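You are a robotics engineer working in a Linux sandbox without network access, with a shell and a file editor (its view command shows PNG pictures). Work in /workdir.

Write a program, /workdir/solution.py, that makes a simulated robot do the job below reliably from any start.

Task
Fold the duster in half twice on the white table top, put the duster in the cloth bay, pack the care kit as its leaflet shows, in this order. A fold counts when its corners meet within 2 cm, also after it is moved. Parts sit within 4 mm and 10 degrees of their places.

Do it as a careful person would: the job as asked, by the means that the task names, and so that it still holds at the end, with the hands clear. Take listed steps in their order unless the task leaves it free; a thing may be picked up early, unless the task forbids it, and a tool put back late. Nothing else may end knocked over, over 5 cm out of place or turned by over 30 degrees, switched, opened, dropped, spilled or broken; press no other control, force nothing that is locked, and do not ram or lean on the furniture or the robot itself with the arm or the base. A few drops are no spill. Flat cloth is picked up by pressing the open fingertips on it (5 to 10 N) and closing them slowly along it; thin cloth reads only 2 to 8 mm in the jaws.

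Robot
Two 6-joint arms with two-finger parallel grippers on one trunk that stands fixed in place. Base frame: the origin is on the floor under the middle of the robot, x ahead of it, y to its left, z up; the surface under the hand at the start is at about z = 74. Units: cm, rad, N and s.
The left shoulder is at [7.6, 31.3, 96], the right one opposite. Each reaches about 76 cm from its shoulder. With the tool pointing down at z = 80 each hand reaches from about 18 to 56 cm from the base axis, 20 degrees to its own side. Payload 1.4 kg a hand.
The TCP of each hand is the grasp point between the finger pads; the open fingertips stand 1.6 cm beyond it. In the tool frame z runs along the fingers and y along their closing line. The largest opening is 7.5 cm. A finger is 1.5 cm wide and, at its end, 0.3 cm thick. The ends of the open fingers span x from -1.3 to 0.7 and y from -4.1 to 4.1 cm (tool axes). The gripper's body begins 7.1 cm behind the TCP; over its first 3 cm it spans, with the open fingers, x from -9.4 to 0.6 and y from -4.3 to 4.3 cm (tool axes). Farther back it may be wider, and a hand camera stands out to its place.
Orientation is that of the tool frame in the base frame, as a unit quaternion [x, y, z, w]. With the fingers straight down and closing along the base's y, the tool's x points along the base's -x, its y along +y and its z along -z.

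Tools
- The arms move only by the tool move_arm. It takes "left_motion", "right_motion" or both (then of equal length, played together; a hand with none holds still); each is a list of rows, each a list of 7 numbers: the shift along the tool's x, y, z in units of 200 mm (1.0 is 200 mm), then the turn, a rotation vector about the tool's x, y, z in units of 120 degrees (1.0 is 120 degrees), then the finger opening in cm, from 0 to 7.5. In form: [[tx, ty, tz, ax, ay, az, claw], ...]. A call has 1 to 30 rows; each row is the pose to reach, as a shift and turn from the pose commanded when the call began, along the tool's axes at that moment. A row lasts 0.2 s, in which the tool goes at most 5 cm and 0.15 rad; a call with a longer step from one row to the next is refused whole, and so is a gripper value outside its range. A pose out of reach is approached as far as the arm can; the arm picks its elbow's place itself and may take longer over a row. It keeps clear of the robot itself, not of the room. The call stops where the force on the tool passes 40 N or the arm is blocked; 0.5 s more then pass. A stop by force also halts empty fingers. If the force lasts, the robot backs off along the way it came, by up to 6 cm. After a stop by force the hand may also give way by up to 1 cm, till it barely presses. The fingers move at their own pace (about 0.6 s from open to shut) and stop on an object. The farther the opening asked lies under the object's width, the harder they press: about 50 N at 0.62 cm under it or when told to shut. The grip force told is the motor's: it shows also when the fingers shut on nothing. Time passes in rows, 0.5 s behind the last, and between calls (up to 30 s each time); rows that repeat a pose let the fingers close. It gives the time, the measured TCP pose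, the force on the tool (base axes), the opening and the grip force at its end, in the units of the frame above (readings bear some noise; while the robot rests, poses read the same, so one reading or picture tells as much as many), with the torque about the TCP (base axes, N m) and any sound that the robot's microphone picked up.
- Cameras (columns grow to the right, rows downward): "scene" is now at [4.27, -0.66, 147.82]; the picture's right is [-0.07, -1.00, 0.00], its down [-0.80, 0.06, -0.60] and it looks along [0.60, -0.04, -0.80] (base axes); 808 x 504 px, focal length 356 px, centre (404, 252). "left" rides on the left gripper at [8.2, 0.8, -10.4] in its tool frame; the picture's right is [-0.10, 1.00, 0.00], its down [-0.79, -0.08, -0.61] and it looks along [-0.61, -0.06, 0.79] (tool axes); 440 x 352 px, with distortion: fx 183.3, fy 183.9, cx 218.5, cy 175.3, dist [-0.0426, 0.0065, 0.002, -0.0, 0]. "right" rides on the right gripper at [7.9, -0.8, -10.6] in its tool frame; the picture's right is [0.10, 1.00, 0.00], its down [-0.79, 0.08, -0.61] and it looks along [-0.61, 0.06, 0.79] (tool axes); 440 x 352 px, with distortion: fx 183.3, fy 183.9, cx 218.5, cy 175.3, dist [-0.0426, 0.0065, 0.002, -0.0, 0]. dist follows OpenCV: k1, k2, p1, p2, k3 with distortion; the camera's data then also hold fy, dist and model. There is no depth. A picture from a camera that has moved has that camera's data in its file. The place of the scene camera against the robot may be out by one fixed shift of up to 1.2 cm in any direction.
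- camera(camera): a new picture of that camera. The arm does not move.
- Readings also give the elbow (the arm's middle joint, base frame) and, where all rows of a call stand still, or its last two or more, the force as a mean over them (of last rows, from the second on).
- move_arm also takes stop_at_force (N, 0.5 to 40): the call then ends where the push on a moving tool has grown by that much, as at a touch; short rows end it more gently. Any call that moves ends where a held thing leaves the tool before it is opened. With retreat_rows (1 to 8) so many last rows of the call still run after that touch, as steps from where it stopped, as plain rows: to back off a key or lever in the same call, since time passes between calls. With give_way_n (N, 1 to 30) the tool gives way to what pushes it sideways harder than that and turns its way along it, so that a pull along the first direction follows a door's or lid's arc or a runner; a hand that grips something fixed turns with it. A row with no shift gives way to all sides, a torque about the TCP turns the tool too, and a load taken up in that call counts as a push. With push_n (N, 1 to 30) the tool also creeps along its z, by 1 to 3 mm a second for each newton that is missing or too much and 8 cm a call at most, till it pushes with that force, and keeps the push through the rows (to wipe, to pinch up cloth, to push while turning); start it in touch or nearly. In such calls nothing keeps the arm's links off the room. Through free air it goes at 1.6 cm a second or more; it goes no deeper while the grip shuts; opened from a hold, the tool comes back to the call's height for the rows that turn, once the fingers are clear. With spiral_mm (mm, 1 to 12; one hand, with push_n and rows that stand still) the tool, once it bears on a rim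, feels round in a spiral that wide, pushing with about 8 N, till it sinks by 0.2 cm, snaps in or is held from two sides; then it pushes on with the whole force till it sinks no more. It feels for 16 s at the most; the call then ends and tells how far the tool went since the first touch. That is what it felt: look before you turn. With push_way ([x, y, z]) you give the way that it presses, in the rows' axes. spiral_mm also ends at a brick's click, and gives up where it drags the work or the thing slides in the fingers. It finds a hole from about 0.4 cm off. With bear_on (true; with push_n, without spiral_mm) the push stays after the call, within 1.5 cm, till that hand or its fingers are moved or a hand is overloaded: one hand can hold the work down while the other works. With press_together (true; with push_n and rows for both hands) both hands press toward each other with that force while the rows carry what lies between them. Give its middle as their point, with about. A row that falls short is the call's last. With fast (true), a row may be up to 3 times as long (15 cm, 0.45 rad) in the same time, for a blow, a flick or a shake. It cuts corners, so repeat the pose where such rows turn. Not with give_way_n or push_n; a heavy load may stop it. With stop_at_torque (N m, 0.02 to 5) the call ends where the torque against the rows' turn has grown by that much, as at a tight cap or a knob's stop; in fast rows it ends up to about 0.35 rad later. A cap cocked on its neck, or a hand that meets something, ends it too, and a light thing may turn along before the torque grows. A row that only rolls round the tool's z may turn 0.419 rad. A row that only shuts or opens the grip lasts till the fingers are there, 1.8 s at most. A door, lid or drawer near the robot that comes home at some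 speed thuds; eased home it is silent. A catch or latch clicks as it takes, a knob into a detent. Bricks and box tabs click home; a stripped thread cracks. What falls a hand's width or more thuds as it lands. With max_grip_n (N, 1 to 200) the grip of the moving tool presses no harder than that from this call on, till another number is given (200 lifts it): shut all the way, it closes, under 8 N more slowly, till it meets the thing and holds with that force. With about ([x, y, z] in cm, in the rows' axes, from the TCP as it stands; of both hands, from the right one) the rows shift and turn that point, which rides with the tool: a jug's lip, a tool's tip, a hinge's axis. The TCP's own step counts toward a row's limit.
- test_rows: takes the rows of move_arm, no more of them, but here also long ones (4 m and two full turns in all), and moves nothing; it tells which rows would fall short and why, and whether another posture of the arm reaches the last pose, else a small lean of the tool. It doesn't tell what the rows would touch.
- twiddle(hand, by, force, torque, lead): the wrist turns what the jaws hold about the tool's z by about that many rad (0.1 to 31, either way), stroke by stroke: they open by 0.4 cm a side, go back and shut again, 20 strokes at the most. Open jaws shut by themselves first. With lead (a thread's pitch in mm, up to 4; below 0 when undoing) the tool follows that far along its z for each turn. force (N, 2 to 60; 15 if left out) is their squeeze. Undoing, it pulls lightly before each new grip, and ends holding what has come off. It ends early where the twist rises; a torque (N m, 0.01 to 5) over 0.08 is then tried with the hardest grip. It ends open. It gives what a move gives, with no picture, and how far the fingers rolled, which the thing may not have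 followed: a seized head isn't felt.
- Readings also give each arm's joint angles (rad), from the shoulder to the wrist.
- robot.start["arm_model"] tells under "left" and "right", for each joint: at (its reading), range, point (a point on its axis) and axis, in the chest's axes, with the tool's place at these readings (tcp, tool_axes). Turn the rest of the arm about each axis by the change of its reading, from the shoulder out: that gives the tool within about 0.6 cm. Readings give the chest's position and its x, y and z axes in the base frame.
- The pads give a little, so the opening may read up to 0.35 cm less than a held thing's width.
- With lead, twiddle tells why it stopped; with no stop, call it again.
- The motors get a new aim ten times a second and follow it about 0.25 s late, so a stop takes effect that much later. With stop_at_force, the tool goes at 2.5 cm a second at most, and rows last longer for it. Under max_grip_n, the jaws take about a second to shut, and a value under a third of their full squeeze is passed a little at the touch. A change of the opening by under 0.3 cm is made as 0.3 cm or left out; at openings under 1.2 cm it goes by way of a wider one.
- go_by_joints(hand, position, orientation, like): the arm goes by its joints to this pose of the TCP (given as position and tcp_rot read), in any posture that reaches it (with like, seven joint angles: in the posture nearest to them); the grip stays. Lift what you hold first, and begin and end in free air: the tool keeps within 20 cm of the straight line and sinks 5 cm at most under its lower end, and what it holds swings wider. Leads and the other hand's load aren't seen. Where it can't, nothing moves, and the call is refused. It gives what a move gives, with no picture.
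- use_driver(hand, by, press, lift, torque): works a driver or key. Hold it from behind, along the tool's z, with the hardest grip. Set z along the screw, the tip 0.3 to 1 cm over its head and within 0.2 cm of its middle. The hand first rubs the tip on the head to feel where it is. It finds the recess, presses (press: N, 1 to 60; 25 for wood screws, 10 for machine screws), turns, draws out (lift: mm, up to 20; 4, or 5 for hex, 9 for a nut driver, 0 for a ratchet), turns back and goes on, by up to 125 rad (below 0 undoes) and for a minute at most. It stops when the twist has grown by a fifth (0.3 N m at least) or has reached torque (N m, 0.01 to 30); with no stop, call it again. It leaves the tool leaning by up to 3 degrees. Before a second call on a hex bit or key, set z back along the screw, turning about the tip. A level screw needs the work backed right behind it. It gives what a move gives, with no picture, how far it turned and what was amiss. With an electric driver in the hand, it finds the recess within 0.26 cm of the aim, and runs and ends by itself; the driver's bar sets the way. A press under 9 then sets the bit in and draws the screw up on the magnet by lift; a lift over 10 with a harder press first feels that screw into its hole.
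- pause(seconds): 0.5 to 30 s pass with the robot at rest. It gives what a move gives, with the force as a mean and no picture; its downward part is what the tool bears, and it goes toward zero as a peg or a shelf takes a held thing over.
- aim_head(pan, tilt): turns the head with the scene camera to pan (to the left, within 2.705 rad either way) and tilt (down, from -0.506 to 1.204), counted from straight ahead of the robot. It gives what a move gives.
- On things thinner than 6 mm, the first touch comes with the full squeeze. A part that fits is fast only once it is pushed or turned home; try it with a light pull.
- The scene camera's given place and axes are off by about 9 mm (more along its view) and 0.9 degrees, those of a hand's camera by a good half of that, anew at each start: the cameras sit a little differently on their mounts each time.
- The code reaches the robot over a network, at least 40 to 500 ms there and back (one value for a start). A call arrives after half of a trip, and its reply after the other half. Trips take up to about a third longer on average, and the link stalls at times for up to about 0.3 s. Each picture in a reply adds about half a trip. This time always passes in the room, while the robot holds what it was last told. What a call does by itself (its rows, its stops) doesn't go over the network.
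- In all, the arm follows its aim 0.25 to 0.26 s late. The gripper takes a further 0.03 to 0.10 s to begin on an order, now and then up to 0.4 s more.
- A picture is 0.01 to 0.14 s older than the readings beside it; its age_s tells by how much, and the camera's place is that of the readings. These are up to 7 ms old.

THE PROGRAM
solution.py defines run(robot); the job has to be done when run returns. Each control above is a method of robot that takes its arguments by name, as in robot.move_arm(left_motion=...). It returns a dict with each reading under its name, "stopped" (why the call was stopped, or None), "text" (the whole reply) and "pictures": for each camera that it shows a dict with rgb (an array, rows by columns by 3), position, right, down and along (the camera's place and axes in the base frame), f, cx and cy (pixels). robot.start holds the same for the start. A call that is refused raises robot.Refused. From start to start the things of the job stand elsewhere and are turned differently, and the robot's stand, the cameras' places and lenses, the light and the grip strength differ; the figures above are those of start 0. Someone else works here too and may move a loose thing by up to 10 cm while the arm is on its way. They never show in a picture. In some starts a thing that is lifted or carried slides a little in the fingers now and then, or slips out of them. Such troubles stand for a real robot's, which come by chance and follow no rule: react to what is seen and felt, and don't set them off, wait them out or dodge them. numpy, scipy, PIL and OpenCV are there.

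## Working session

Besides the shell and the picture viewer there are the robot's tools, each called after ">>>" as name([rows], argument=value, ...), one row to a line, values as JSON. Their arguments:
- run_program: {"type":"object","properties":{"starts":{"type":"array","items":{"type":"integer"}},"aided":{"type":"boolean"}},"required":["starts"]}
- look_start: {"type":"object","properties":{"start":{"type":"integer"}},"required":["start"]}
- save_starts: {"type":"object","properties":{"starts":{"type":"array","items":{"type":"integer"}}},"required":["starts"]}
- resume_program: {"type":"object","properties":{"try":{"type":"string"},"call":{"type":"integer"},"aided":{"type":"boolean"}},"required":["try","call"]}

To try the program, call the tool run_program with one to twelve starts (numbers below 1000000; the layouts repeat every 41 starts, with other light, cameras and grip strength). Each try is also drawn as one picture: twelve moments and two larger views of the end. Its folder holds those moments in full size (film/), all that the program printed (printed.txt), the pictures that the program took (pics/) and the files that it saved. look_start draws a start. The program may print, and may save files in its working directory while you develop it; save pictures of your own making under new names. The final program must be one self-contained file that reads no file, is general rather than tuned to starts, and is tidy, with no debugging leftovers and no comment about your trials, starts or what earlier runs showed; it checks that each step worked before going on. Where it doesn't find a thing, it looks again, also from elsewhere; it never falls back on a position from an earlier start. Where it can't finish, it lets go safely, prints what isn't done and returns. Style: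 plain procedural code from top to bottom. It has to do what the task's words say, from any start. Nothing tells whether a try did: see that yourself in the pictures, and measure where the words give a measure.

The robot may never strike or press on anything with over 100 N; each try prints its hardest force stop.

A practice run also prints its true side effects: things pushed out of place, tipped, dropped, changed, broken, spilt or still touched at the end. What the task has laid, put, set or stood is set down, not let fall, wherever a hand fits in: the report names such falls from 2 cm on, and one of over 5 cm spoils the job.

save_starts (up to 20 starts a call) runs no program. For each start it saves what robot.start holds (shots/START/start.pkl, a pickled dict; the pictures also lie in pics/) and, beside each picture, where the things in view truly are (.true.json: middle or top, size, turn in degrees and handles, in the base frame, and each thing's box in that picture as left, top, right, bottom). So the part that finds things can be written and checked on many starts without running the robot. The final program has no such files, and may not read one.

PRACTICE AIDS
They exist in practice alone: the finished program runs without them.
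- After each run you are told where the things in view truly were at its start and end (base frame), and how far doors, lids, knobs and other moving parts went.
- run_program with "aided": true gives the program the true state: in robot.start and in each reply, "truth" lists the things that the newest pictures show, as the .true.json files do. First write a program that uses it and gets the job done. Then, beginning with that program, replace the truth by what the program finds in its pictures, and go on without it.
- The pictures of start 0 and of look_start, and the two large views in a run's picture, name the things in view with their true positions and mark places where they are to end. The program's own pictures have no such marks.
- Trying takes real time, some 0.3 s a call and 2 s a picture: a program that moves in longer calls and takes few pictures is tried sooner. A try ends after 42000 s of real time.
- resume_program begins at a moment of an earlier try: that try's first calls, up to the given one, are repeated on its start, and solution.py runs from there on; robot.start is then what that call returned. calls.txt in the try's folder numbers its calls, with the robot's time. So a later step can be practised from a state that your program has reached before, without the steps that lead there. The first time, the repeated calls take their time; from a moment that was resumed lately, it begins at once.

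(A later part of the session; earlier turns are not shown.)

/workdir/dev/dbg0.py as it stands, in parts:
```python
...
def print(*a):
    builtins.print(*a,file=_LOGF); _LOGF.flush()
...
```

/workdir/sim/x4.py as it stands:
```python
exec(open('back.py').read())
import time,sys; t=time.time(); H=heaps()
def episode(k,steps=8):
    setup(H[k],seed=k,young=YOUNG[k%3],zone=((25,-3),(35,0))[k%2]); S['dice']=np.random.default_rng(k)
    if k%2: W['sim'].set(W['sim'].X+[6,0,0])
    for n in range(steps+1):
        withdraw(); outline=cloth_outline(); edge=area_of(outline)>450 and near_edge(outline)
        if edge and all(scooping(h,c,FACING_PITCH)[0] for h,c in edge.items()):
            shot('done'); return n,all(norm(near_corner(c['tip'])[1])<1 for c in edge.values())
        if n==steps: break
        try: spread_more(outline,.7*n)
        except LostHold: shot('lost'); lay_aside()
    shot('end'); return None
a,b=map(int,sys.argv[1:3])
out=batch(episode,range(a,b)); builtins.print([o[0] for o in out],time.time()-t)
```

```bash
cd /workdir/dev; grep -n "def insert" -A28 v19/d_parts.py; cat ed.py; ls; grep -n "white\|entered\|home\|in pocket\|on foam" ../runs/199_start24/log.txt | tail -60 | cut -c1-220
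```

```text
603:def insert(plan, held):
604-    """Carries the part over its pocket and sets it in. Tells whether it is in; if not, it may still be held."""
605-    hand, name, depth = plan["hand"], plan["name"], FOAM_Z - FLOOR_Z
606-    goal = (pocket_pose(name)[0], plan["goal"][1])
607-    seat, rest = chain(inverse(S["caddy"]), goal), LAST_BIT - (plan["goal"][0] - goal[0])[2]
608-    if not carry(plan, held, raised(goal, depth + 1.6)):
609-        return False
610-    for lean, shift in zip(6 * leans_for(plan, held, goal), [(0, 0), (0, 0), (-0.3, 0), (0.3, 0), (0, -0.3), (0, 0.3)]):
611-        way, held = line_up(plan, held, (seat[0] + at(shift, 0), seat[1]), lean)
612-        if way is None:
613-            break
614-        lag = 0.5 * (S["aim"][hand][0] - S["pose"][hand][0])
615-        play(rows_through([{hand: (p + lag, R, 0.0)} for p, R in way[1:]]))
616-        above = S["pose"][hand][0][2] - way[-1][0][2]
617-        st(hand, "entered %s %.2f" % (lean, above))  # DEV
618-        if holds(plan) and above < 0.7:
619-            if rest > 0.5:
620-                straight(hand, *raised(S["aim"][hand], -rest - 0.45), step=0.5, rest=1)
621-                st(hand, "home %.2f" % (S["pose"][hand][0][2] - way[-1][0][2] + rest))  # DEV
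622-            let_go_of(plan, 0.9)
623-            return True
624-        if not holds(plan):
625-            S["lost at"] = S["pose"][hand][0]
626-            break
627-        straight(hand, *raised(way[-1], 3.2))
628-    return False
629-
630-
631-def put_back(plan, held):
def sub(f,a,b,n=1):
    s=open('/workdir/dev/'+f).read(); assert s.count(a)>=1,(f,a); open('/workdir/dev/'+f,'w').write(s.replace(a,b) if n==0 else s.replace(a,b,n))
def func(f,name,new):
    """replaces the top-level function name by new text"""
    import re
    s=open('/workdir/dev/'+f).read(); i=s.index('def '+name+'(')
    m=re.search(r'\n\n\n(?=\S)',s[i:]); j=i+m.start() if m else len(s)
    open('/workdir/dev/'+f,'w').write(s[:i]+new.strip('\n')+s[j:] if new.strip() else s[:i]+s[j+3:])
a_core.py
a_core_v7.py
b.sh
b_cal.py
build.py
c_see.py
chk.py
cl0.py
cl1.py
cl2.py
core0.py
core1.py
crop.py
d_parts.py
d_parts_v1.py
d_parts_v18.py
dbg0.py
dbg1.py
dbg2.py
dbg3.py
dbg4.py
dz.py
e1.py
e10.py
e11.py
e2.py
e3.py
e4.py
e5.py
e6.py
e7.py
e8.py
e9.py
e_cloth.py
e_cloth_old.py
e_cloth_v10.py
e_cloth_v11.py
e_cloth_v12.py
e_cloth_v13.py
e_cloth_v14.py
e_cloth_v14b.py
e_cloth_v15.py
e_cloth_v16.py
e_cloth_v17.py
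e_cloth_v18b.py
e_cloth_v2.py
e_cloth_v3.py
e_cloth_v4.py
e_cloth_v5.py
e_cloth_v6.py
e_cloth_v7.py
e_cloth_v8.py
e_cloth_v9.py
ed.py
f1.py
f2.py
f_run.py
f_run_v15.py
f_run_v16.py
g0.py
g1.py
g2.py
g3.py
g4.py
g5.py
h0.py
h1.py
h2.py
h3.py
h4.py
i0.py
j0.py
j1.py
j2.py
j3.py
j4.py
j5.py
j6.py
j7.py
j8.py
j9.py
k1.py
k10.py
k11.py
k12.py
k2.py
k3.py
k4.py
k5.py
k6.py
k7.py
k8.py
k9.py
l0.py
l1.py
l2.py
last.sh
lg.sh
m0.py
m1.py
m16.py
m2.py
m3.py
mk.sh
mm.py
mock.py
multi.py
n1.py
n10.py
n11.py
n2.py
n3.py
n4.py
n5.py
n6.py
n7.py
n8.py
n9.py
p1.py
p10.py
p11.py
p12.py
p2.py
p3.py
p4.py
p5.py
p6.py
p7.py
p8.py
p9.py
pt.py
q0.py
q1.py
q2.py
r.sh
s2.py
s3.py
s4.py
sel.py
show.py
st.py
sum.sh
t10.py
t11.py
t12.py
t13.py
t14.py
t15.py
t16.py
t17.py
t18.py
t19.py
t2.py
t20.py
t21.py
t22.py
t23.py
t24.py
t25.py
t26.py
t27.py
t28.py
t29.py
t3.py
t30.py
t4.py
t5.py
t6.py
t7.py
t8.py
t9.py
t_ik.py
tops.py
u0.py
v1.py
v19
v2.py
vis0.py
vv.py
w1.py
w2.py
w3.py
w4.py
x0.py
x1.py
x2.py
x3.py
x4.py
y1.py
y2.py
z3.py
zoom.py
zz.py
448:1442.1    on foam 0.41
469:1490.7 entered [1 1] -0.06 right p [ 29.23 -44.41  79.79] aim [ 29.42 -44.1   79.98] F [1.3, 0.0, -1.9] T [0.0, 0.03, -0.01] gap 5.73 49.1 None
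470:1492.1 home 0.15 right p [ 29.26 -44.51  78.95] aim [ 29.42 -44.1   78.48] F [-0.5, -0.9, 3.4] T [0.05, -0.06, -0.06] gap 5.73 48.7 None
472:1494.5 in pocket tin 0.73 at 0.15 low 0.73
473:1494.5    on foam 0.35
494:1542.4 entered [1 1] -0.14 right p [ 29.36 -37.49  81.32] aim [ 29.53 -37.2   81.61] F [0.4, -0.5, -1.1] T [0.01, 0.03, 0.0] gap 4.14 49.5 None
495:1543.8 home 0.02 right p [ 29.47 -37.57  80.44] aim [ 29.53 -37.2   80.11] F [0.2, -0.5, 3.3] T [0.02, -0.01, -0.04] gap 4.14 50.2 None
497:1546.6 in pocket bottle 0.65 at 0.30 low 0.65
498:1546.6    on foam 0.40
519:1605.6 entered [1 1] -0.05 right p [ 23.56 -44.27  81.24] aim [ 23.66 -43.95  81.23] F [1.0, -0.6, -0.1] T [0.0, 0.04, 0.0] gap 2.61 50.2 None
520:1607.0 home 0.16 right p [ 23.57 -44.35  80.4 ] aim [ 23.66 -43.95  79.73] F [-0.8, 0.5, 6.8] T [0.1, -0.01, -0.03] gap 2.61 49.9 None
522:1609.4 in pocket cork 0.72 at -0.30 low 0.72
523:1609.4    on foam 0.60
546:1661.9 entered [1 1] 1.95 right p [ 22.98 -53.48  82.59] aim [ 23.29 -53.39  80.68] F [0.1, -0.3, 14.5] T [-0.04, 0.23, 0.0] gap 1.83 49.7 None
556:1671.2 entered [-1 -1] 0.16 right p [ 23.55 -53.57  81.3 ] aim [ 23.89 -53.51  81.19] F [-0.1, 1.2, -0.5] T [0.0, -0.03, 0.03] gap 1.8 50.1 None
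557:1672.6 home 0.03 right p [ 23.61 -53.69  80.12] aim [ 23.89 -53.51  79.69] F [-0.5, 0.1, 3.5] T [-0.01, -0.04, 0.0] gap 1.8 50.0 None
559:1675.0 in pocket black 0.72 at 0.30 low 0.72
560:1675.0    on foam 0.48
581:1724.5 entered [1 1] 1.96 right p [ 23.09 -49.41  82.76] aim [ 23.3  -49.31  80.87] F [-1.7, -0.1, 16.7] T [0.09, 0.01, 0.01] gap 1.8 49.9 None
591:1733.1 entered [ 1 -1] 0.13 right p [ 23.54 -49.45  81.56] aim [ 23.66 -49.29  81.45] F [0.0, -0.7, -0.1] T [-0.01, 0.02, 0.03] gap 1.8 49.3 None
592:1734.5 home 0.32 right p [ 23.49 -49.49  80.7 ] aim [ 23.66 -49.29  79.95] F [0.0, -0.4, 3.7] T [0.14, 0.04, 0.11] gap 1.8 50.2 None
594:1737.1 in pocket brown 0.65 at 0.30 low 0.65
595:1737.1    on foam 0.60
616:1789.0 entered [-1 -1] -0.03 right p [ 23.49 -38.88  81.13] aim [ 23.78 -38.72  81.15] F [-0.8, 0.4, -0.6] T [-0.02, -0.02, -0.02] gap 1.83 49.4 None
617:1790.3 home 0.24 right p [ 23.62 -38.81  80.34] aim [ 23.78 -38.72  79.65] F [-1.2, 0.4, 7.2] T [-0.25, -0.01, 0.05] gap 1.83 49.8 None
619:1792.5 in pocket yellow 0.73 at 0.00 low 0.73
620:1792.5    on foam 0.57
621:1792.5 shift left white pitch 0 cost 0.21 [28.93 30.32 77.  ] [27.36 -7.05 77.  ]
622:1797.2 look white 0.60 [-0.05 -0.07 -0.  ] [28.6, 30.0, 77.0]
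623:1799.3 look white 0.71 [-0.09  0.02 -0.  ] [28.6, 30.0, 77.0]
628:1816.5 insert white pitch -8 cost 1.13 [27.77 -7.2  77.  ] 90.0 0.0
629:1823.9 look white 0.53 [-0.39 -0.24 -0.  ] [27.4, -7.4, 77.0]
630:1826.6 look white 0.55 [-0.03  0.07 -0.  ] [27.4, -7.4, 77.0]
636:1835.5 servo white [ 0.61  0.8  -1.58] [-8.56  8.28  0.84] caddy [-0.08  0.08 -0.68] err [ 0.    0.31 -1.2 ] [38.1, -44.5, 75.7]
638:1837.1 servo white [-0.18 -0.09 -0.06] [-0.2  -0.15 -0.34] caddy [-0.33 -0.02 -0.58] err [-0.29  0.13 -1.  ] [38.1, -44.5, 75.7]
640:1838.1 servo white [-0.17 -0.09 -0.08] [ 0.15 -0.04 -0.27] caddy [-0.36 -0.13 -0.62] err [-0.32  0.1  -1.03] [38.1, -44.5, 75.7]
642:1839.2 servo white [-0.17 -0.08 -0.09] [ 0.17  0.06 -0.16] caddy [-0.38 -0.13 -0.61] err [-0.33  0.09 -1.03] [38.1, -44.5, 75.7]
643:1844.0 entered [ 1 -1] 2.14 right p [ 22.95 -36.68  82.61] aim [ 22.87 -35.75  80.18] F [-4.2, 8.3, 33.3] T [0.41, 0.32, 0.02] gap 1.86 49.8 None
646:1845.0 servo white [ 0.27 -0.2  -0.13] [ 9.02 -9.41  0.71] caddy [-0.05 -0.27 -0.05] err [-0.06  0.58 -0.41] [38.2, -44.5, 75.7]
648:1846.4 servo white [-0.17 -0.18 -0.07] [-0.44  0.12 -0.39] caddy [ 0.04 -0.24 -0.  ] err [-0.02  0.66 -0.21] [38.2, -44.5, 75.7]
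650:1847.4 servo white [-0.02 -0.08  0.08] [-0.31  0.19 -0.05] caddy [ 0.01 -0.36  0.09] err [-0.09  0.54 -0.15] [38.2, -44.5, 75.7]
651:1851.4 entered [-1  1] 1.26 right p [ 23.5  -36.69  82.41] aim [ 23.57 -35.73  81.12] F [-1.6, 0.3, 16.3] T [0.44, 0.25, 0.02] gap 1.83 50.5 None
654:1852.4 servo white [-0.71  1.32 -1.35] [-7.96 -8.9   0.8 ] caddy [-0.12 -0.02 -0.66] err [-0.11  1.43 -0.73] [38.2, -44.6, 75.7]
656:1854.0 servo white [-0.1  -0.32 -0.05] [-0.87  0.26  0.16] caddy [ 0.04  0.02 -0.53] err [ 0.    1.3  -0.81] [38.2, -44.6, 75.7]
658:1855.0 servo white [-0.14 -0.31  0.05] [-0.73  0.28  0.16] caddy [-0.   -0.11 -0.44] err [-0.06  1.29 -0.71] [38.2, -44.6, 75.7]
660:1856.1 servo white [-0.08 -0.25  0.5 ] [-0.01 -0.16 -0.5 ] caddy [-0.04 -0.36  0.06] err [-0.02  1.09 -0.24] [38.2, -44.6, 75.7]
662:1859.7 entered [1 1] 1.89 right p [ 22.31 -35.19  83.03] aim [ 22.31 -35.19  83.03] F [0.1, -1.3, 3.6] T [0.0, 0.04, 0.01] gap 1.8 49.6 None
665:1860.7 servo white [ 1.78  0.52 -0.63] [-10.19   7.1    0.46] caddy [-0.11 -0.08 -0.58] err [-0.1   1.34 -0.66] [38.2, -44.6, 75.7]
667:1862.1 servo white [-0.29 -0.12 -0.05] [-0.92 -0.1   0.15] caddy [-0.36 -0.08 -0.57] err [-0.3   1.37 -0.79] [38.2, -44.6, 75.7]
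669:1863.2 servo white [-0.31 -0.17 -0.07] [-0.1   0.33 -0.09] caddy [-0.34 -0.05 -0.58] err [-0.32  1.29 -0.82] [38.2, -44.6, 75.7]
671:1864.2 servo white [-0.26 -0.15 -0.07] [-0.03  0.68 -0.3 ] caddy [-0.39 -0.07 -0.59] err [-0.3   1.29 -0.82] [38.2, -44.6, 75.7]
672:1869.0 entered [ 1 -1] 1.26 right p [ 23.5  -37.31  81.76] aim [ 23.22 -36.02  80.76] F [-0.3, -0.2, 14.0] T [0.4, 0.22, 0.02] gap 1.8 50.1 None
675:1869.8 servo white [ 0.18 -0.83  1.13] [  5.93 -10.3   -0.23] caddy [-0.01 -0.17 -0.07] err [0.02 2.19 1.16] [38.2, -44.6, 75.7]
677:1871.5 servo white [-0.13 -0.01 -0.74] [-0.35  0.28 -0.76] caddy [ 0.   -0.15 -0.66] err [-0.3   2.06  0.7 ] [38.2, -44.6, 75.7]
679:1872.5 servo white [-0.08 -0.   -0.06] [-0.44  0.29  0.35] caddy [ 0.01 -0.09 -0.66] err [-0.23  2.09  0.69] [38.2, -44.6, 75.7]
680:1876.6 entered [-1  1] -0.38 right p [ 23.07 -35.14  80.53] aim [ 23.7  -35.65  81.23] F [-1.2, 0.0, -0.1] T [0.0, 0.0, -0.01] gap 1.8 49.9 None
681:1878.0 home -0.34 right p [ 23.25 -35.05  79.52] aim [ 23.7  -35.65  79.73] F [-1.7, 2.0, 13.3] T [0.22, -0.02, 0.06] gap 1.8 49.4 None
683:1880.9 in pocket white 0.53 at 0.30 low 0.53
684:1880.9    on foam 0.58
685:1888.7 In the cloth bay: nothing. Packed: pot, tin, bottle, cork, black, brown, yellow, white
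```

```bash
cd /workdir/dev; cat > t31.py <<'E'
import re,glob,sys,numpy as np
rows=[]
for f in sorted(sum([glob.glob('/workdir/runs/%s/log.txt'%g) for g in sys.argv[1:]],[])):
    last=None;k=0;prev=None
    for l in open(f):
        m=re.search(r' servo (\w+) \[(.*?)\] \[(.*?)\] caddy \[(.*?)\] err \[(.*?)\]',l)
        if m: last=(m[1],)+tuple(np.array(m[i].split(),float) for i in (2,4,5))
        if re.search(r' insert \w+ pitch',l): k=0; info=l.split('pitch')[1].split()[0]+' yaw '+l.split()[-2]
        m=re.search(r' entered \[(.*?)\] (\S+).* F \[(.*?)\]',l)
        if m and last:
            rows.append((f.split('/')[-2],last[0],k,m[1],float(m[2]),last[1],last[2],last[3],m[3],info));k+=1
np.set_printoptions(precision=2,suppress=True)
print(len(rows),'first tries',sum(r[2]==0 for r in rows),'failed',sum(r[2]==0 and r[4]>0.7 for r in rows))
for r in rows:
    if r[4]>0.7 and r[2]<2: print(*r)
for n in 'pot tin bottle cork black brown yellow white'.split():
    q=[r for r in rows if r[1]==n and r[2]==0]
    if q: print(n,len(q),sum(r[4]>0.7 for r in q),'caddy',np.median([r[6] for r in q],0),'err',np.median([r[7] for r in q],0),np.std([r[7] for r in q],0))
E
python3 t31.py '199*' '19[0-8]*' '18*' '17*'
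```

```text
441 first tries 269 failed 60
184_start0 brown 0 1 1 1.83 [-0.1   0.11  0.19] [-0.19 -0.21 -0.49] [-0.23  0.   -0.47] -1.6, -0.5, 20.3 5 yaw -90.0
184_start12 white 0  1 -1 2.0 [ 0.08 -0.03  0.29] [-0.16 -0.09 -0.66] [-0.2   0.1  -0.66] -2.2, 9.9, 27.5 -15 yaw 90.0
184_start12 white 1 -1  1 1.84 [ 0.13  0.01 -0.19] [ 0.02 -0.4  -0.7 ] [-0.19  0.21 -0.68] -3.0, 7.9, 22.9 -15 yaw 90.0
184_start15 brown 0 1 1 2.01 [ 0.06 -0.04  0.29] [-0.23 -0.15 -0.61] [-0.31 -0.18 -0.58] -2.1, 0.0, 18.3 5 yaw -90.0
184_start15 yellow 0 1 1 2.06 [ 0.03 -0.09  0.12] [ 0.07 -0.18 -0.71] [-0.08  0.01 -0.63] -3.6, 2.3, 23.9 0 yaw 90.0
184_start15 yellow 1 -1  1 1.99 [ 0.    0.08 -0.08] [ 0.09  0.13 -0.76] [-0.01  0.25 -0.65] -2.6, 2.4, 25.3 0 yaw 90.0
184_start19 tin 0 1 1 1.63 [ 0.04 -0.04  0.09] [ 0.35 -0.25 -0.44] [ 0.63  0.07 -0.54] -0.3, -0.1, 10.9 0 yaw -30.0
184_start19 tin 1 -1 -1 1.56 [ 0.01 -0.03  0.02] [ 0.52 -0.39 -0.3 ] [ 0.79 -0.05 -0.36] -1.7, 0.5, 12.7 0 yaw -30.0
184_start19 tin 0 1 1 1.75 [ 0.08 -0.1   0.17] [ 0.39 -0.38 -0.4 ] [ 0.78 -0.01 -0.45] -1.6, 0.4, 11.3 0 yaw -30.0
184_start19 tin 1 -1 -1 1.51 [-0.17  0.02 -0.08] [ 0.51 -0.44 -0.26] [ 0.72 -0.1  -0.24] -3.2, 0.2, 13.7 0 yaw -30.0
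184_start19 yellow 0 -1 -1 1.52 [0.06 0.05 0.05] [ 0.47 -0.91 -0.16] [ 0.48 -0.06 -0.28] -3.8, 0.2, 19.6 5 yaw -90.0
184_start19 yellow 1 -1 -1 1.55 [ 0.08 -0.02  0.1 ] [ 0.52 -0.91 -0.16] [ 0.52 -0.06 -0.29] -1.7, -0.4, 19.5 5 yaw -90.0
184_start19 yellow 0 -1 -1 1.54 [-0.08  0.1  -0.01] [ 0.55 -0.85 -0.2 ] [ 0.35 -0.1  -0.34] -3.2, 0.3, 18.8 5 yaw -90.0
184_start19 yellow 1 -1 -1 1.51 [0.13 0.04 0.09] [ 0.63 -0.86 -0.12] [ 0.47 -0.09 -0.3 ] -2.1, -0.3, 18.3 5 yaw -90.0
184_start19 yellow 0 -1 -1 1.59 [ 0.07 -0.04  0.08] [ 0.58 -0.93 -0.23] [ 0.49 -0.17 -0.32] -4.6, 0.2, 22.2 5 yaw -90.0
184_start19 yellow 1 -1 -1 1.51 [ 0.07 -0.01  0.05] [ 0.6  -0.94 -0.15] [ 0.4  -0.18 -0.33] -3.0, 0.8, 20.5 5 yaw -90.0
184_start19 yellow 0 -1 -1 1.51 [ 0.09 -0.12  0.05] [ 0.67 -0.91 -0.18] [ 0.42 -0.12 -0.35] -3.1, 0.9, 21.5 5 yaw -90.0
184_start19 yellow 1 -1 -1 1.52 [0.03 0.1  0.01] [ 0.66 -0.86 -0.19] [ 0.46 -0.14 -0.3 ] -2.4, -0.8, 18.7 5 yaw -90.0
184_start19 yellow 0 -1 -1 1.55 [0.14 0.02 0.17] [ 0.73 -0.86 -0.21] [ 0.36 -0.1  -0.35] -3.1, -0.1, 19.2 5 yaw -90.0
184_start19 yellow 1 -1 -1 1.44 [ 0.09 -0.02 -0.  ] [ 0.85 -0.85 -0.06] [ 0.53 -0.07 -0.16] -4.0, -0.3, 19.7 5 yaw -90.0
184_start19 yellow 0 -1 -1 1.48 [ 0.08 -0.05  0.09] [ 0.78 -0.87 -0.16] [ 0.49 -0.   -0.32] -3.3, 0.1, 20.4 5 yaw -90.0
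184_start19 yellow 1 -1 -1 1.52 [-0.    0.05 -0.01] [ 0.8  -0.85 -0.18] [ 0.44 -0.03 -0.3 ] -4.7, 0.6, 22.9 5 yaw -90.0
184_start19 yellow 0 -1 -1 1.61 [-0.12  0.07 -0.04] [ 0.81 -0.92 -0.26] [ 0.38 -0.11 -0.36] -3.6, -0.6, 20.2 5 yaw -90.0
184_start19 yellow 1 -1 -1 1.59 [ 0.1   0.08 -0.03] [ 0.89 -0.88 -0.19] [ 0.43 -0.01 -0.41] -3.3, -0.2, 21.8 5 yaw -90.0
184_start19 yellow 0 -1 -1 1.6 [-0.09  0.04 -0.09] [-0.01 -0.87 -0.25] [ 0.41 -0.13 -0.4 ] -3.5, 0.4, 21.3 5 yaw -90.0
184_start19 yellow 1 -1 -1 1.57 [ 0.09 -0.02 -0.11] [ 0.03 -0.83 -0.21] [ 0.45 -0.11 -0.38] -3.6, -0.3, 21.2 5 yaw -90.0
184_start19 yellow 0 -1 -1 1.56 [-0.04 -0.04  0.  ] [ 0.   -0.94 -0.22] [ 0.33 -0.07 -0.31] -4.2, -0.2, 18.2 5 yaw -90.0
184_start19 yellow 1 -1 -1 1.57 [ 0.01  0.08 -0.02] [ 0.03 -0.82 -0.19] [ 0.35 -0.05 -0.28] -3.9, -0.1, 19.4 5 yaw -90.0
184_start19 white 0 -1 -1 1.63 [ 0.12 -0.08  0.01] [ 0.14 -0.75 -0.29] [ 0.53 -0.36 -0.38] -3.6, -0.3, 22.1 0 yaw -90.0
184_start19 white 1  1 -1 1.75 [ 0.17 -0.04  0.1 ] [ 0.06 -0.54 -0.44] [ 0.31 -0.2  -0.45] -4.5, -1.9, 22.4 0 yaw -90.0
184_start19 white 0 -1 -1 1.6 [-0.28  0.1  -0.11] [ 0.14 -0.75 -0.31] [ 0.45 -0.23 -0.36] -3.8, -0.8, 22.9 0 yaw -90.0
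184_start19 white 1  1 -1 1.68 [-0.05  0.15 -0.07] [ 0.14 -0.57 -0.38] [ 0.38 -0.2  -0.4 ] -5.1, -2.5, 25.5 0 yaw -90.0
184_start19 white 0 -1 -1 1.6 [-0.13  0.01 -0.04] [ 0.18 -0.71 -0.29] [ 0.39 -0.36 -0.37] -4.9, -1.0, 23.7 0 yaw -90.0
184_start19 white 1  1 -1 1.67 [ 0.07  0.13 -0.02] [ 0.21 -0.53 -0.37] [ 0.38 -0.26 -0.45] -4.3, -2.4, 24.3 0 yaw -90.0
184_start19 white 0 -1 -1 1.65 [-0.03 -0.06 -0.03] [ 0.27 -0.72 -0.34] [ 0.41 -0.34 -0.43] -2.5, -0.6, 23.7 0 yaw -90.0
184_start19 white 1  1 -1 1.69 [ 0.02  0.12 -0.18] [ 0.31 -0.53 -0.35] [ 0.33 -0.27 -0.39] -3.9, -2.1, 23.4 0 yaw -90.0
184_start19 white 0 -1 -1 1.62 [-0.02 -0.04  0.01] [ 0.43 -0.7  -0.23] [ 0.5  -0.34 -0.36] -2.8, -1.0, 21.5 0 yaw -90.0
184_start19 white 1  1 -1 1.7 [-0.02  0.12  0.01] [ 0.36 -0.52 -0.4 ] [ 0.48 -0.22 -0.49] -5.1, -1.2, 27.4 0 yaw -90.0
184_start19 white 0 -1 -1 1.64 [ 0.07 -0.09 -0.04] [ 0.42 -0.69 -0.26] [ 0.35 -0.36 -0.44] -3.5, -1.9, 23.1 0 yaw -90.0
184_start19 white 1  1 -1 1.67 [ 0.02  0.06 -0.04] [ 0.42 -0.51 -0.38] [ 0.37 -0.2  -0.47] -4.6, -2.5, 26.2 0 yaw -90.0
184_start19 white 0 -1 -1 1.52 [-0.03  0.02  0.01] [ 0.44 -0.72 -0.3 ] [ 0.29 -0.59 -0.22] -3.7, -2.4, 20.9 0 yaw -90.0
184_start19 white 1  1 -1 0.98 [-0.02  0.04  0.01] [ 0.5  -0.48 -0.3 ] [ 0.33 -0.74  0.3 ] -3.2, -0.8, 15.8 0 yaw -90.0
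184_start22 brown 0 1 1 1.96 [ 0.03 -0.02  0.19] [-0.25 -0.07 -0.47] [-0.22 -0.08 -0.54] -1.2, 0.0, 17.1 5 yaw -90.0
184_start22 yellow 0 1 1 1.98 [ 0.15 -0.07 -0.11] [ 0.07 -0.01 -0.57] [-0.14 -0.07 -0.6 ] -4.3, 2.7, 21.7 0 yaw 90.0
184_start25 brown 0 1 1 2.11 [-0.1   0.1   0.14] [-0.22 -0.07 -0.73] [-0.07 -0.07 -0.77] -1.7, 0.5, 20.3 5 yaw -91.0
184_start25 yellow 0 -1 -1 1.74 [ 0.06 -0.06  0.2 ] [ 0.03 -0.2  -0.43] [ 0.09 -0.12 -0.46] -3.0, 1.0, 23.9 5 yaw -91.0
184_start25 yellow 1 -1 -1 1.71 [ 0.05 -0.09  0.07] [ 0.04 -0.21 -0.42] [ 0.17 -0.14 -0.51] -3.3, -0.8, 25.4 5 yaw -91.0
184_start25 yellow 0 -1 -1 1.69 [0.02 0.14 0.18] [ 0.12 -0.21 -0.43] [ 0.16 -0.11 -0.47] -1.8, 0.7, 24.9 5 yaw -91.0
184_start25 yellow 1 -1 -1 1.75 [ 0.03 -0.09 -0.04] [ 0.11 -0.22 -0.46] [ 0.15 -0.13 -0.51] -1.8, 0.3, 24.8 5 yaw -91.0
184_start25 white 0 -1 -1 1.77 [-0.02 -0.02  0.22] [ 0.14 -0.3  -0.47] [ 0.13 -0.12 -0.56] -2.4, -0.9, 26.7 0 yaw -91.0
184_start25 white 1  1 -1 1.77 [ 0.04  0.01 -0.03] [ 0.17 -0.15 -0.44] [ 0.09  0.01 -0.58] -5.1, -2.2, 27.7 0 yaw -91.0
184_start25 white 0 -1 -1 1.8 [-0.06 -0.11 -0.04] [ 0.25 -0.2  -0.49] [ 0.22 -0.18 -0.59] -2.2, -1.5, 24.7 0 yaw -91.0
184_start25 white 1  1 -1 1.75 [ 0.1  -0.07  0.08] [ 0.24 -0.14 -0.41] [ 0.13 -0.08 -0.49] -3.0, -2.7, 26.7 0 yaw -91.0
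184_start25 white 0 -1 -1 1.75 [-0.05 -0.09  0.16] [ 0.35 -0.17 -0.46] [ 0.18 -0.22 -0.49] -2.5, -1.2, 26.1 0 yaw -91.0
184_start28 brown 0 1 1 2.02 [0.07 0.04 0.16] [-0.15 -0.11 -0.6 ] [-0.2  -0.15 -0.62] -1.9, 0.2, 26.5 5 yaw -90.0
184_start8 yellow 0 -1 -1 1.71 [-0.   -0.18 -0.11] [ 0.53  0.24 -0.15] [ 0.22 -0.14 -0.21] -3.4, 2.0, 13.2 5 yaw -90.0
184_start8 yellow 1 -1 -1 1.62 [-0.11 -0.01 -0.11] [ 0.53  0.4  -0.1 ] [ 0.19 -0.03 -0.15] -2.0, 0.6, 13.3 5 yaw -90.0
184_start8 white 0 -1  1 1.62 [ 0.03 -0.07  0.05] [-0.02  0.13 -0.06] [ 0.15  0.12 -0.11] -4.1, -0.2, 16.6 15 yaw -0.0
185_start11 brown 0 1 1 1.7 [ 0.16 -0.1   0.08] [-0.12  0.02 -0.38] [-0.07  0.06 -0.36] 0.2, 0.4, 13.3 5 yaw -90.0
185_start11 white 0 1 1 1.73 [ 0.06 -0.06 -0.07] [ 0.   -0.08 -0.39] [ 0.   -0.06 -0.43] -5.8, 6.0, 21.5 -8 yaw 90.0
185_start11 white 1  1 -1 1.86 [ 0.05 -0.05 -0.01] [-0.3   0.13 -0.55] [-0.18  0.27 -0.58] -1.5, 5.6, 24.2 -8 yaw 90.0
185_start13 brown 0 1 1 2.24 [ 0.06 -0.08 -0.2 ] [-0.03  0.   -0.64] [-0.03  0.03 -0.71] -3.1, 0.1, 21.7 5 yaw -90.0
185_start14 tin 0 1 1 0.99 [-0.07  0.01  0.1 ] [ 0.07 -0.02 -0.23] [-0.34  0.22  0.42] 0.4, -0.7, 6.0 0 yaw -15.0
185_start14 black 0 1 1 2.0 [ 0.18  0.06 -0.04] [ 0.02 -0.02 -0.64] [-0.17 -0.08 -0.68] 0.2, -0.5, 21.2 0 yaw -90.0
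185_start16 brown 0 1 1 1.8 [ 0.   -0.02  0.29] [-0.29  0.03 -0.37] [-0.32 -0.03 -0.53] -1.1, -1.3, 22.6 0 yaw -90.0
185_start17 yellow 0 1 1 1.75 [ 0.02  0.02 -0.15] [ 0.09 -0.01 -0.33] [-0.01  0.09 -0.4 ] -2.7, 0.1, 12.5 0 yaw 90.0
185_start17 yellow 1 -1  1 2.09 [ 0.17  0.3  -0.24] [ 0.04  0.17 -0.71] [-0.11  0.18 -0.72] -3.2, 0.5, 16.8 0 yaw 90.0
185_start17 white 0 1 1 2.04 [-0.03  0.12  0.04] [ 0.05 -0.19 -0.7 ] [ 0.   -0.11 -0.64] -3.5, 1.5, 16.0 -8 yaw 90.0
185_start17 white 1  1 -1 2.0 [-0.09 -0.01 -0.01] [-0.28 -0.01 -0.58] [-0.22  0.08 -0.65] -0.8, 2.2, 15.1 -8 yaw 90.0
185_start18 yellow 0 1 1 1.78 [ 0.04  0.01 -0.33] [ 0.05 -0.02 -0.52] [-0.11 -0.13 -0.32] -3.1, 0.5, 10.9 0 yaw 90.0
185_start3 brown 0 1 1 1.86 [-0.02  0.07 -0.12] [-0.25 -0.03 -0.38] [-0.06 -0.   -0.53] 0.1, 0.4, 17.6 5 yaw -90.0
185_start5 brown 0 1 1 1.89 [0.17 0.   0.1 ] [-0.07  0.15 -0.5 ] [-0.19  0.11 -0.59] -1.2, -0.9, 14.8 5 yaw -90.0
185_start7 yellow 0 -1 -1 1.62 [ 0.12 -0.11  0.07] [ 0.16 -0.02  0.05] [ 0.02 -0.06 -0.35] -4.5, 0.0, 22.7 5 yaw -92.0
199_start21 cork 0 1 1 2.82 [ 0.13  0.03 -0.44] [ 0.46 -0.02 -0.02] [-0.16  0.03 -1.6 ] -1.6, -1.9, 26.1 0 yaw -90.0
199_start23 brown 0 1 1 1.59 [-0.1   0.06  0.14] [-0.1  -0.58 -0.12] [-0.36  0.07 -0.26] 0.0, -1.4, 14.3 5 yaw -90.0
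199_start24 black 0 1 1 1.95 [-0.18  0.11  0.1 ] [-0.2  -0.26 -0.57] [-0.12 -0.01 -0.69] 0.1, -0.3, 14.5 0 yaw -90.0
199_start24 brown 0 1 1 1.96 [-0.08 -0.04  0.29] [-0.3   0.03 -0.3 ] [-0.35  0.16 -0.62] -1.7, -0.1, 16.7 5 yaw -90.0
199_start24 white 0  1 -1 2.14 [-0.17 -0.08 -0.09] [-0.38 -0.13 -0.61] [-0.33  0.09 -1.03] -4.2, 8.3, 33.3 -8 yaw 90.0
199_start24 white 1 -1  1 1.26 [-0.02 -0.08  0.08] [ 0.01 -0.36  0.09] [-0.09  0.54 -0.15] -1.6, 0.3, 16.3 -8 yaw 90.0
199_start26 brown 0 1 1 1.86 [-0.08  0.03 -0.09] [-0.19  0.07 -0.47] [-0.16  0.18 -0.49] -1.5, -3.7, 20.6 5 yaw -90.0
199_start26 brown 1  1 -1 1.64 [-0.01 -0.01  0.09] [ 0.05 -0.09 -0.19] [-0.14  0.14 -0.14] -1.6, -2.1, 19.6 5 yaw -90.0
199_start26 brown 0 1 1 1.77 [0.15 0.07 0.05] [-0.16 -0.07 -0.34] [-0.12  0.   -0.42] -1.8, -0.5, 19.5 5 yaw -90.0
199_start26 yellow 0 1 1 1.81 [ 0.02  0.02 -0.15] [ 0.04  0.   -0.47] [ 0.01  0.03 -0.41] -3.8, 0.7, 19.0 0 yaw 90.0
199_start26 yellow 1 -1  1 1.87 [-0.15  0.05 -0.11] [ 0.08  0.35 -0.5 ] [-0.07  0.21 -0.4 ] -2.8, 1.3, 20.9 0 yaw 90.0
199_start30 cork 0 1 1 1.67 [-0.12  0.03  0.08] [ 0.12  0.03 -0.34] [-0.1   0.19 -0.38] -0.6, -2.0, 11.6 0 yaw -90.0
199_start30 black 0 1 1 2.29 [-0.12  0.06 -0.19] [-0.05 -0.17 -0.85] [-0.18 -0.08 -0.93] 0.1, -1.6, 13.4 0 yaw -90.0
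199_start30 brown 0 1 1 1.72 [-0.18  0.08 -0.01] [-0.3  -0.01 -0.34] [-0.49 -0.14 -0.41] 0.3, -0.2, 11.4 5 yaw -90.0
199_start30 white 0 -1  1 1.74 [0.11 0.03 0.22] [ 0.27 -0.2  -0.26] [ 0.23  0.02 -0.27] -3.6, 0.7, 18.5 15 yaw 0.0
199_start30 white 1 -1 -1 1.7 [0.05 0.04 0.05] [ 0.15 -0.27 -0.26] [ 0.1   0.03 -0.29] -4.9, 1.5, 19.7 15 yaw 0.0
199_start45 black 0 1 1 1.23 [-0.02 -0.04  0.08] [ 0.05  0.19 -0.17] [0.05 0.18 0.28] 1.0, -0.8, 7.8 0 yaw -90.0
199_start51 yellow 0 -1 -1 1.56 [ 0.07 -0.1  -0.01] [ 0.03 -0.02 -0.06] [ 0.1   0.01 -0.22] -4.0, 0.2, 24.1 5 yaw -93.0
199_start51 white 0 -1 -1 1.51 [ 0.04 -0.12  0.08] [ 0.06 -0.05 -0.12] [ 0.12 -0.09 -0.3 ] -3.6, 0.0, 23.1 0 yaw -93.0
pot 31 0 caddy [-0.03  0.06 -0.09] err [ 0.06  0.04 -0.17] [0.09 0.07 0.16]
tin 31 3 caddy [-0.02  0.08 -0.1 ] err [ 0.04  0.06 -0.17] [0.21 0.06 0.19]
bottle 27 0 caddy [ 0.01  0.12 -0.01] err [ 0.04  0.06 -0.05] [0.12 0.07 0.17]
cork 30 2 caddy [ 0.02  0.12 -0.17] err [ 0.02  0.04 -0.21] [0.1 0.1 0.3]
black 32 4 caddy [-0.04  0.05 -0.16] err [-0.08  0.07 -0.16] [0.11 0.12 0.3 ]
brown 33 15 caddy [-0.15  0.   -0.37] err [-0.07  0.06 -0.46] [0.31 3.64 0.99]
yellow 45 19 caddy [ 0.11 -0.05 -0.18] err [ 0.06 -0.03 -0.3 ] [0.18 0.17 0.3 ]
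white 40 17 caddy [ 0.14 -0.08 -0.17] err [ 0.08 -0.01 -0.21] [0.2  0.18 0.24]
```

```bash
cd /workdir/dev; cat >> t31.py <<'E'
print()
for s in sorted(set(r[0] for r in rows)):
    q=np.array([r[7][2]-r[6][2] for r in rows if r[0]==s and r[2]==0 and r[1] in ('black','brown','yellow','white')][:4])
    q2=np.array([r[7][2]-r[6][2] for r in rows if r[0]==s and r[2]==0 and r[1] in ('pot','tin','bottle','cork')][:4])
    print(s,q2,q)
ok=np.array([r[7] for r in rows if r[4]<0.7 and r[1] in ('black','brown','yellow','white')]); bad=np.array([r[7] for r in rows if r[4]>=0.7 and r[1] in ('black','brown','yellow','white') and r[2]<2])
for lo in np.arange(-0.9,0.5,0.1): print('%.1f'%lo, ((ok[:,2]>=lo)&(ok[:,2]<lo+.1)).sum(), ((bad[:,2]>=lo)&(bad[:,2]<lo+.1)).sum())
E
python3 t31.py '199*' '19[0-8]*' '18*' '17*' | tail -46
```

```text
184_start15 [0.02 0.01 0.04 0.06] [0.05 0.03 0.08 0.17]
184_start19 [ 0.   -0.1  -0.05  0.1 ] [ 0.23  0.08 -0.12 -0.14]
184_start2 [-0.01] []
184_start22 [-0.09 -0.11 -0.08 -0.06] [-0.04 -0.07 -0.03]
184_start25 [ 0.   -0.04  0.31  0.4 ] [-0.03 -0.04 -0.03 -0.04]
184_start28 [-0.03 -0.02 -0.02 -0.05] [ 0.02 -0.02 -0.09 -0.18]
184_start4 [-0.02  0.04  0.   -0.01] [-0.05  0.1  -0.14 -0.17]
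184_start6 [] [-0.06]
184_start8 [-0.02 -0.06 -0.04  0.02] [-0.18 -0.05 -0.06  0.05]
185_start1 [-0.05  0.01  0.01 -0.03] [ 0.01 -6.01 -0.07  0.  ]
185_start11 [-0.02 -0.02 -0.04  0.  ] [-0.03  0.02 -0.05 -0.04]
185_start13 [-0.1  -0.05 -0.15 -0.32] [-0.05 -0.07 -0.3   0.02]
185_start14 [0.01 0.65 0.04] [-0.01 -0.05 -0.04  0.13]
185_start16 [-0.12 -0.02 -0.12  0.24] [-0.11 -0.16 -0.11 -0.07]
185_start17 [-0.02  0.02 -0.09  0.17] [ 0.02  0.   -0.07  0.06]
185_start18 [ 0.05  0.06  0.08 -0.23] [-0.02  0.06  0.2   0.07]
185_start20 [-0.34 -0.07 -0.06  0.1 ] [-0.11 -0.01 -0.2   0.1 ]
185_start3 [-0.23 -0.12 -0.12 -0.1 ] [-0.14 -0.15  0.04 -0.2 ]
185_start5 [-0.03  0.    0.02 -0.05] [-0.13 -0.09  0.06  0.06]
185_start7 [-0.13 -0.06 -0.04 -0.14] [-0.26 -0.08 -0.4  -0.15]
185_start9 [-0.12  0.03] [-0.11 -0.14  1.02 -0.02]
199_start21 [-0.22 -0.12 -0.1  -1.58] []
199_start23 [-0.02 -0.32 -0.02 -0.43] [-0.01 -0.14  0.02  0.16]
199_start24 [-0.03 -0.08 -0.11  0.01] [-0.12 -0.32 -0.08 -0.42]
199_start26 [-0.07 -0.05 -0.04 -0.04] [-0.06 -0.02 -0.08  0.06]
199_start27 [-0.09 -0.03  0.1 ] [-0.04  0.02  0.04  0.09]
199_start29 [] [-0.01 -0.02 -0.07]
199_start30 [-0.11  0.02 -0.02 -0.04] [-0.08 -0.07  0.27 -0.01]
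199_start43 [-0.08 -0.14] [-0.37 -0.09 -0.05 -0.08]
199_start45 [-0.03 -0.07] [ 0.45  0.21  0.01 -0.15]
199_start49 [-0.12] [-0.09 -0.11 -0.11 -0.11]
199_start51 [-0.06  0.   -0.05 -0.12] [ 0.04 -0.07 -0.16 -0.18]
-0.9 3 0
-0.8 1 3
-0.7 4 10
-0.6 6 12
-0.5 12 17
-0.4 12 21
-0.3 14 13
-0.2 26 5
-0.1 25 0
-0.0 18 0
0.1 2 0
0.2 1 1
0.3 0 1
0.4 0 0
```

```bash
cd /workdir/dev; cat mk.sh; cat dbg2.py; cat t28.py; ls ../runs/199_start24 | head -30; ls ../runs/199_start24/pics | tail -5; cat x4.py
```

```text
#!/bin/bash
cd /workdir/dev; cat a_core.py b_cal.py c_see.py d_parts.py e_cloth.py f_run.py dbg2.py dbg3.py dbg4.py "$@" > ../solution.py; python3 -m pyflakes ../solution.py 2>/dev/null | grep -v redefinition | head; python3 -c "import ast;ast.parse(open('../solution.py').read())"


import pickle, builtins
_LOGF=open('log.txt','w')
def print(*a):
    builtins.print('%6.1f'%S.get('last',{}).get('time',0),*a,file=_LOGF); _LOGF.flush()
np.set_printoptions(suppress=True,precision=2,linewidth=200)
d=math.radians
_N=[0]
TN={'pot':'touch up pot','tin':'green beeswax tin','bottle':'worktop oil bottle','cork':'cork block',**{c:c+' filler stick' for c in ("black", "brown", "yellow", "white")}}
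def tr():
    t=S.get('truth',{}).get('duster')
    return t and (t['own_corners'],t['lies_open'],t['top_z'])
def keep(cam,tag,pts=(),shapes=(),k=1):
    _N[0]+=1
    im=cv2.resize(cam['rgb'][:,:,::-1],None,fx=k,fy=k,interpolation=cv2.INTER_CUBIC).copy()
    for p in pts:
        u=(project(cam,p)+.5)*k-.5; cv2.drawMarker(im,(int(round(u[0])),int(round(u[1]))),(255,0,0),cv2.MARKER_CROSS,9,1)
    for sh,pose in shapes:
        _,px,_,ok=edges_seen(sh,cam,pose[0][None],pose[1])
        for u in (px[ok]+.5)*k-.5: cv2.circle(im,(int(round(u[0])),int(round(u[1]))),0,(255,255,0),-1)
    cv2.imwrite(f's{_N[0]:03d}_{tag}.png',im if cam['name']=='scene' else im[::-1,::-1])
def snap(name='scene',tag=''):
    c=picture(name); keep(c,name+tag); print('snap',_N[0],name,tag,tr()); return c
def st(h,tag=''):
    l=S['last']; print(tag,h,'p',S['pose'][h][0],'aim',S['aim'][h][0],'F',l[h+'_ft_force'],'T',l[h+'_wrist_torque'],'gap',l[h+'_finger_gap'],l[h+'_gripper_force'],l['stopped'])
def top(tag='',cam=None,pts=(),k=7,c=None):
    cam=cam or picture('scene'); _N[0]+=1
    c=c if c is not None else S['zone']['middle']
    x1,y1=c[0]+25,c[1]+25
    X,Y=np.meshgrid(x1-np.arange(50*k)/k,y1-np.arange(50*k)/k,indexing='ij')
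    im=sample(cam['rgb'],project(cam,np.stack([X,Y,0*X+74.2],-1)))[:,:,::-1].copy()
    t=S['truth'].get('duster')
    if t:
        for i,q in enumerate(t['own_corners']): cv2.putText(im,str(i),(int((y1-q[1])*k)-4,int((x1-q[0])*k)+4),0,0.5,(255,0,0),1)
    for q in pts: cv2.drawMarker(im,(int((y1-q[1])*k),int((x1-q[0])*k)),(0,160,0),cv2.MARKER_CROSS,9,1)
    cv2.imwrite(f's{_N[0]:03d}_{tag}.png',im)
    print('top',_N[0],tag,tr())
    return cam
def dist():
    if not tr(): return
    C=np.array(tr()[0]); print('   dist',[round(norm(C[i]-C[j]),1) for i,j in((0,1),(1,2),(2,3),(3,0),(0,2),(1,3))])
def dump(tag):
    pickle.dump({k:v for k,v in S.items() if k not in('robot','last')},open(f'state_{tag}.pkl','wb'))
exec(open('p8.py').read())
import re
src=open('e_cloth.py').read(); exec('\n'.join(l for l in src.split('\n') if '# DEV' not in l))
ims=[]
for f in sorted(glob.glob('/workdir/runs/'+sys.argv[1]+'/state_bay*.pkl')):
    run=f.split('/')[3]; tag=f.split('state_')[1][:-4]; load(run,tag)
    t=float([l for l in open(f'/workdir/runs/{run}/log.txt') if 'MARK '+tag in l][0].split()[0])
    n=0
    for l in open(f'/workdir/runs/{run}/calls.txt'):
        m=re.search(r'([\d.]+) s',l)
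        if m and float(m.group(1))>t: break
        if 'camera' in l and float(m.group(1))<t-0.3: n=int(l.split()[0])
    for k in (pic_at(run,t-0.3,'scene'),):
        v=pic(run,k)
        if v['name']=='scene': break
    o,T,g=pickle.load(open(f'/workdir/runs/{run}/o{int(tag[3:]):03d}.pkl','rb'))
    K=12; X,Y=np.meshgrid(16-np.arange(32*K)/K,16-np.arange(32*K)/K,indexing='ij')
    im=sample(v['rgb'],project(v,placed(np.stack([X+BAY_X,Y,0*X+0.6],-1),S['caddy'])))[:,:,::-1].copy()
    px=lambda q:tuple(int(a) for a in ((16-(in_caddy_frame(np.array(q[:2]))-[BAY_X,0]))*K)[::-1])
    for q in o[::2]: cv2.circle(im,px(q),0,(255,255,0),-1)
    for q in T[0]: cv2.circle(im,px(np.array(q[:2])+g),2,(255,0,0),-1)
    cv2.rectangle(im,(int((16-BAY_HALF)*K),)*2,(int((16+BAY_HALF)*K),)*2,(0,255,0),1)
    cv2.putText(im,run+tag,(2,12),0,0.45,(0,0,255),1); ims.append(im)
    m,a,L,W=rectangle_of(o); print(run,tag,S['caddy'][0],in_caddy_frame(m)-[BAY_X,0],wrap(a,math.pi/2),S['open corner'],in_caddy_frame(np.array(T[0])[:,:2].mean(0)+g)-[BAY_X,0])
while len(ims)%5: ims.append(ims[0]*0)
cv2.imwrite('/tmp/m.png',np.vstack([np.hstack(ims[i:i+5]) for i in range(0,len(ims),5)]))
calls.txt
film
film.png
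log.txt
o013.pkl
o016.pkl
o019.pkl
o022.pkl
o024.pkl
o028.pkl
o030.pkl
o033.pkl
o041.pkl
o051.pkl
o071.pkl
o072.pkl
o090.pkl
o091.pkl
o094.pkl
o097.pkl
o100.pkl
o102.pkl
o109.pkl
o111.pkl
pics
printed.txt
s001_T.png
s002_bottle_look.png
s003_bottle_look.png
s004_white_look.png
989_left.png
992_left.json
992_left.png
994_left.json
994_left.png

VARIANTS = [dict(lead=1.0, force=3), dict(lead=1.3, roll=0.02), dict(lead=2.2)]
V = {}
_pinch, _bear = pinch, bear_evenly

def hems(tag):
    keep(look('right'), tag)
    C = np.array(tr()[0])[S['layers']]
    S.setdefault('C0', C)
    print('HEMS', tag, 'top', (C - S['C0'])[2].round(1), 'bottom', (C - S['C0'])[3].round(1), 'tip', tip_of('right'), S['last']['right_ft_force'], S['last']['right_wrist_torque'], gap('right'))

def pinch(holds, force, lead):
    hand = 'right'; hold = holds[hand]; pose, opening = hold['pose'], hold['opening']; lead = V['lead']; force = V.get('force', force)
    play(rows_through([{hand: (*raised(pose, up), opening)} for up in (3.0, 1.2, 0.8)], 3.0))
    behind = np.clip(S["aim"][hand][0] - S["pose"][hand][0], -0.8, 0.8)
    play([{hand: (pose[0] + behind * [1, 1, 0.5] + UP * 0.5, pose[1], opening)}] * 2)
    bear_evenly({hand: pose}, force)
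    hems('down')
    roll = rot(at(V.get('roll', 0) * left_of(hold['still']), 0))
    p, R = S['aim'][hand]; tip = placed(TIP, (p, R)); R = roll @ R; p = tip - R @ TIP
    opening = min(opening, gap(hand))
    shares = [0, 0] + [*np.linspace(0, 1, round(opening / 0.4) + 1), 1]
    press([{hand: (p + at(hold["still"] * (lead + share * opening / 2), -0.04 * (k + 1)), R, float(opening * (1 - share)))} for k, share in enumerate(shares)], force)
    print('got', tip_of(hand) - placed(TIP, pose))
    hems('shut')
    play(rows_through([{hand: (*raised(S["aim"][hand], 4.0), 0.0)}] * 2, 2.0))
    hems('up'); resync('right')
    if has_cloth('right'): raise Failed

def variant(name):
    import os
    for k in range(1000):
        try: os.mkdir(f'/tmp/variant/{name}_{k}'); return k
        except FileExistsError: pass

def run(robot):
    name, tag = {460: ('185_start3', 'turned47'), 520: ('185_start9', 'turned45')}[int(round(robot.start['time'], -1))]
    V.update(VARIANTS[variant(name)])
    resume(robot, name, tag); resync('left', 'right'); print('VARIANT', V)
    try:
        second_fold(see_cloth('b'))
        withdraw(); o = see_cloth('packet'); is_square(o)
    except (LostHold, Failed):
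        lost()
```

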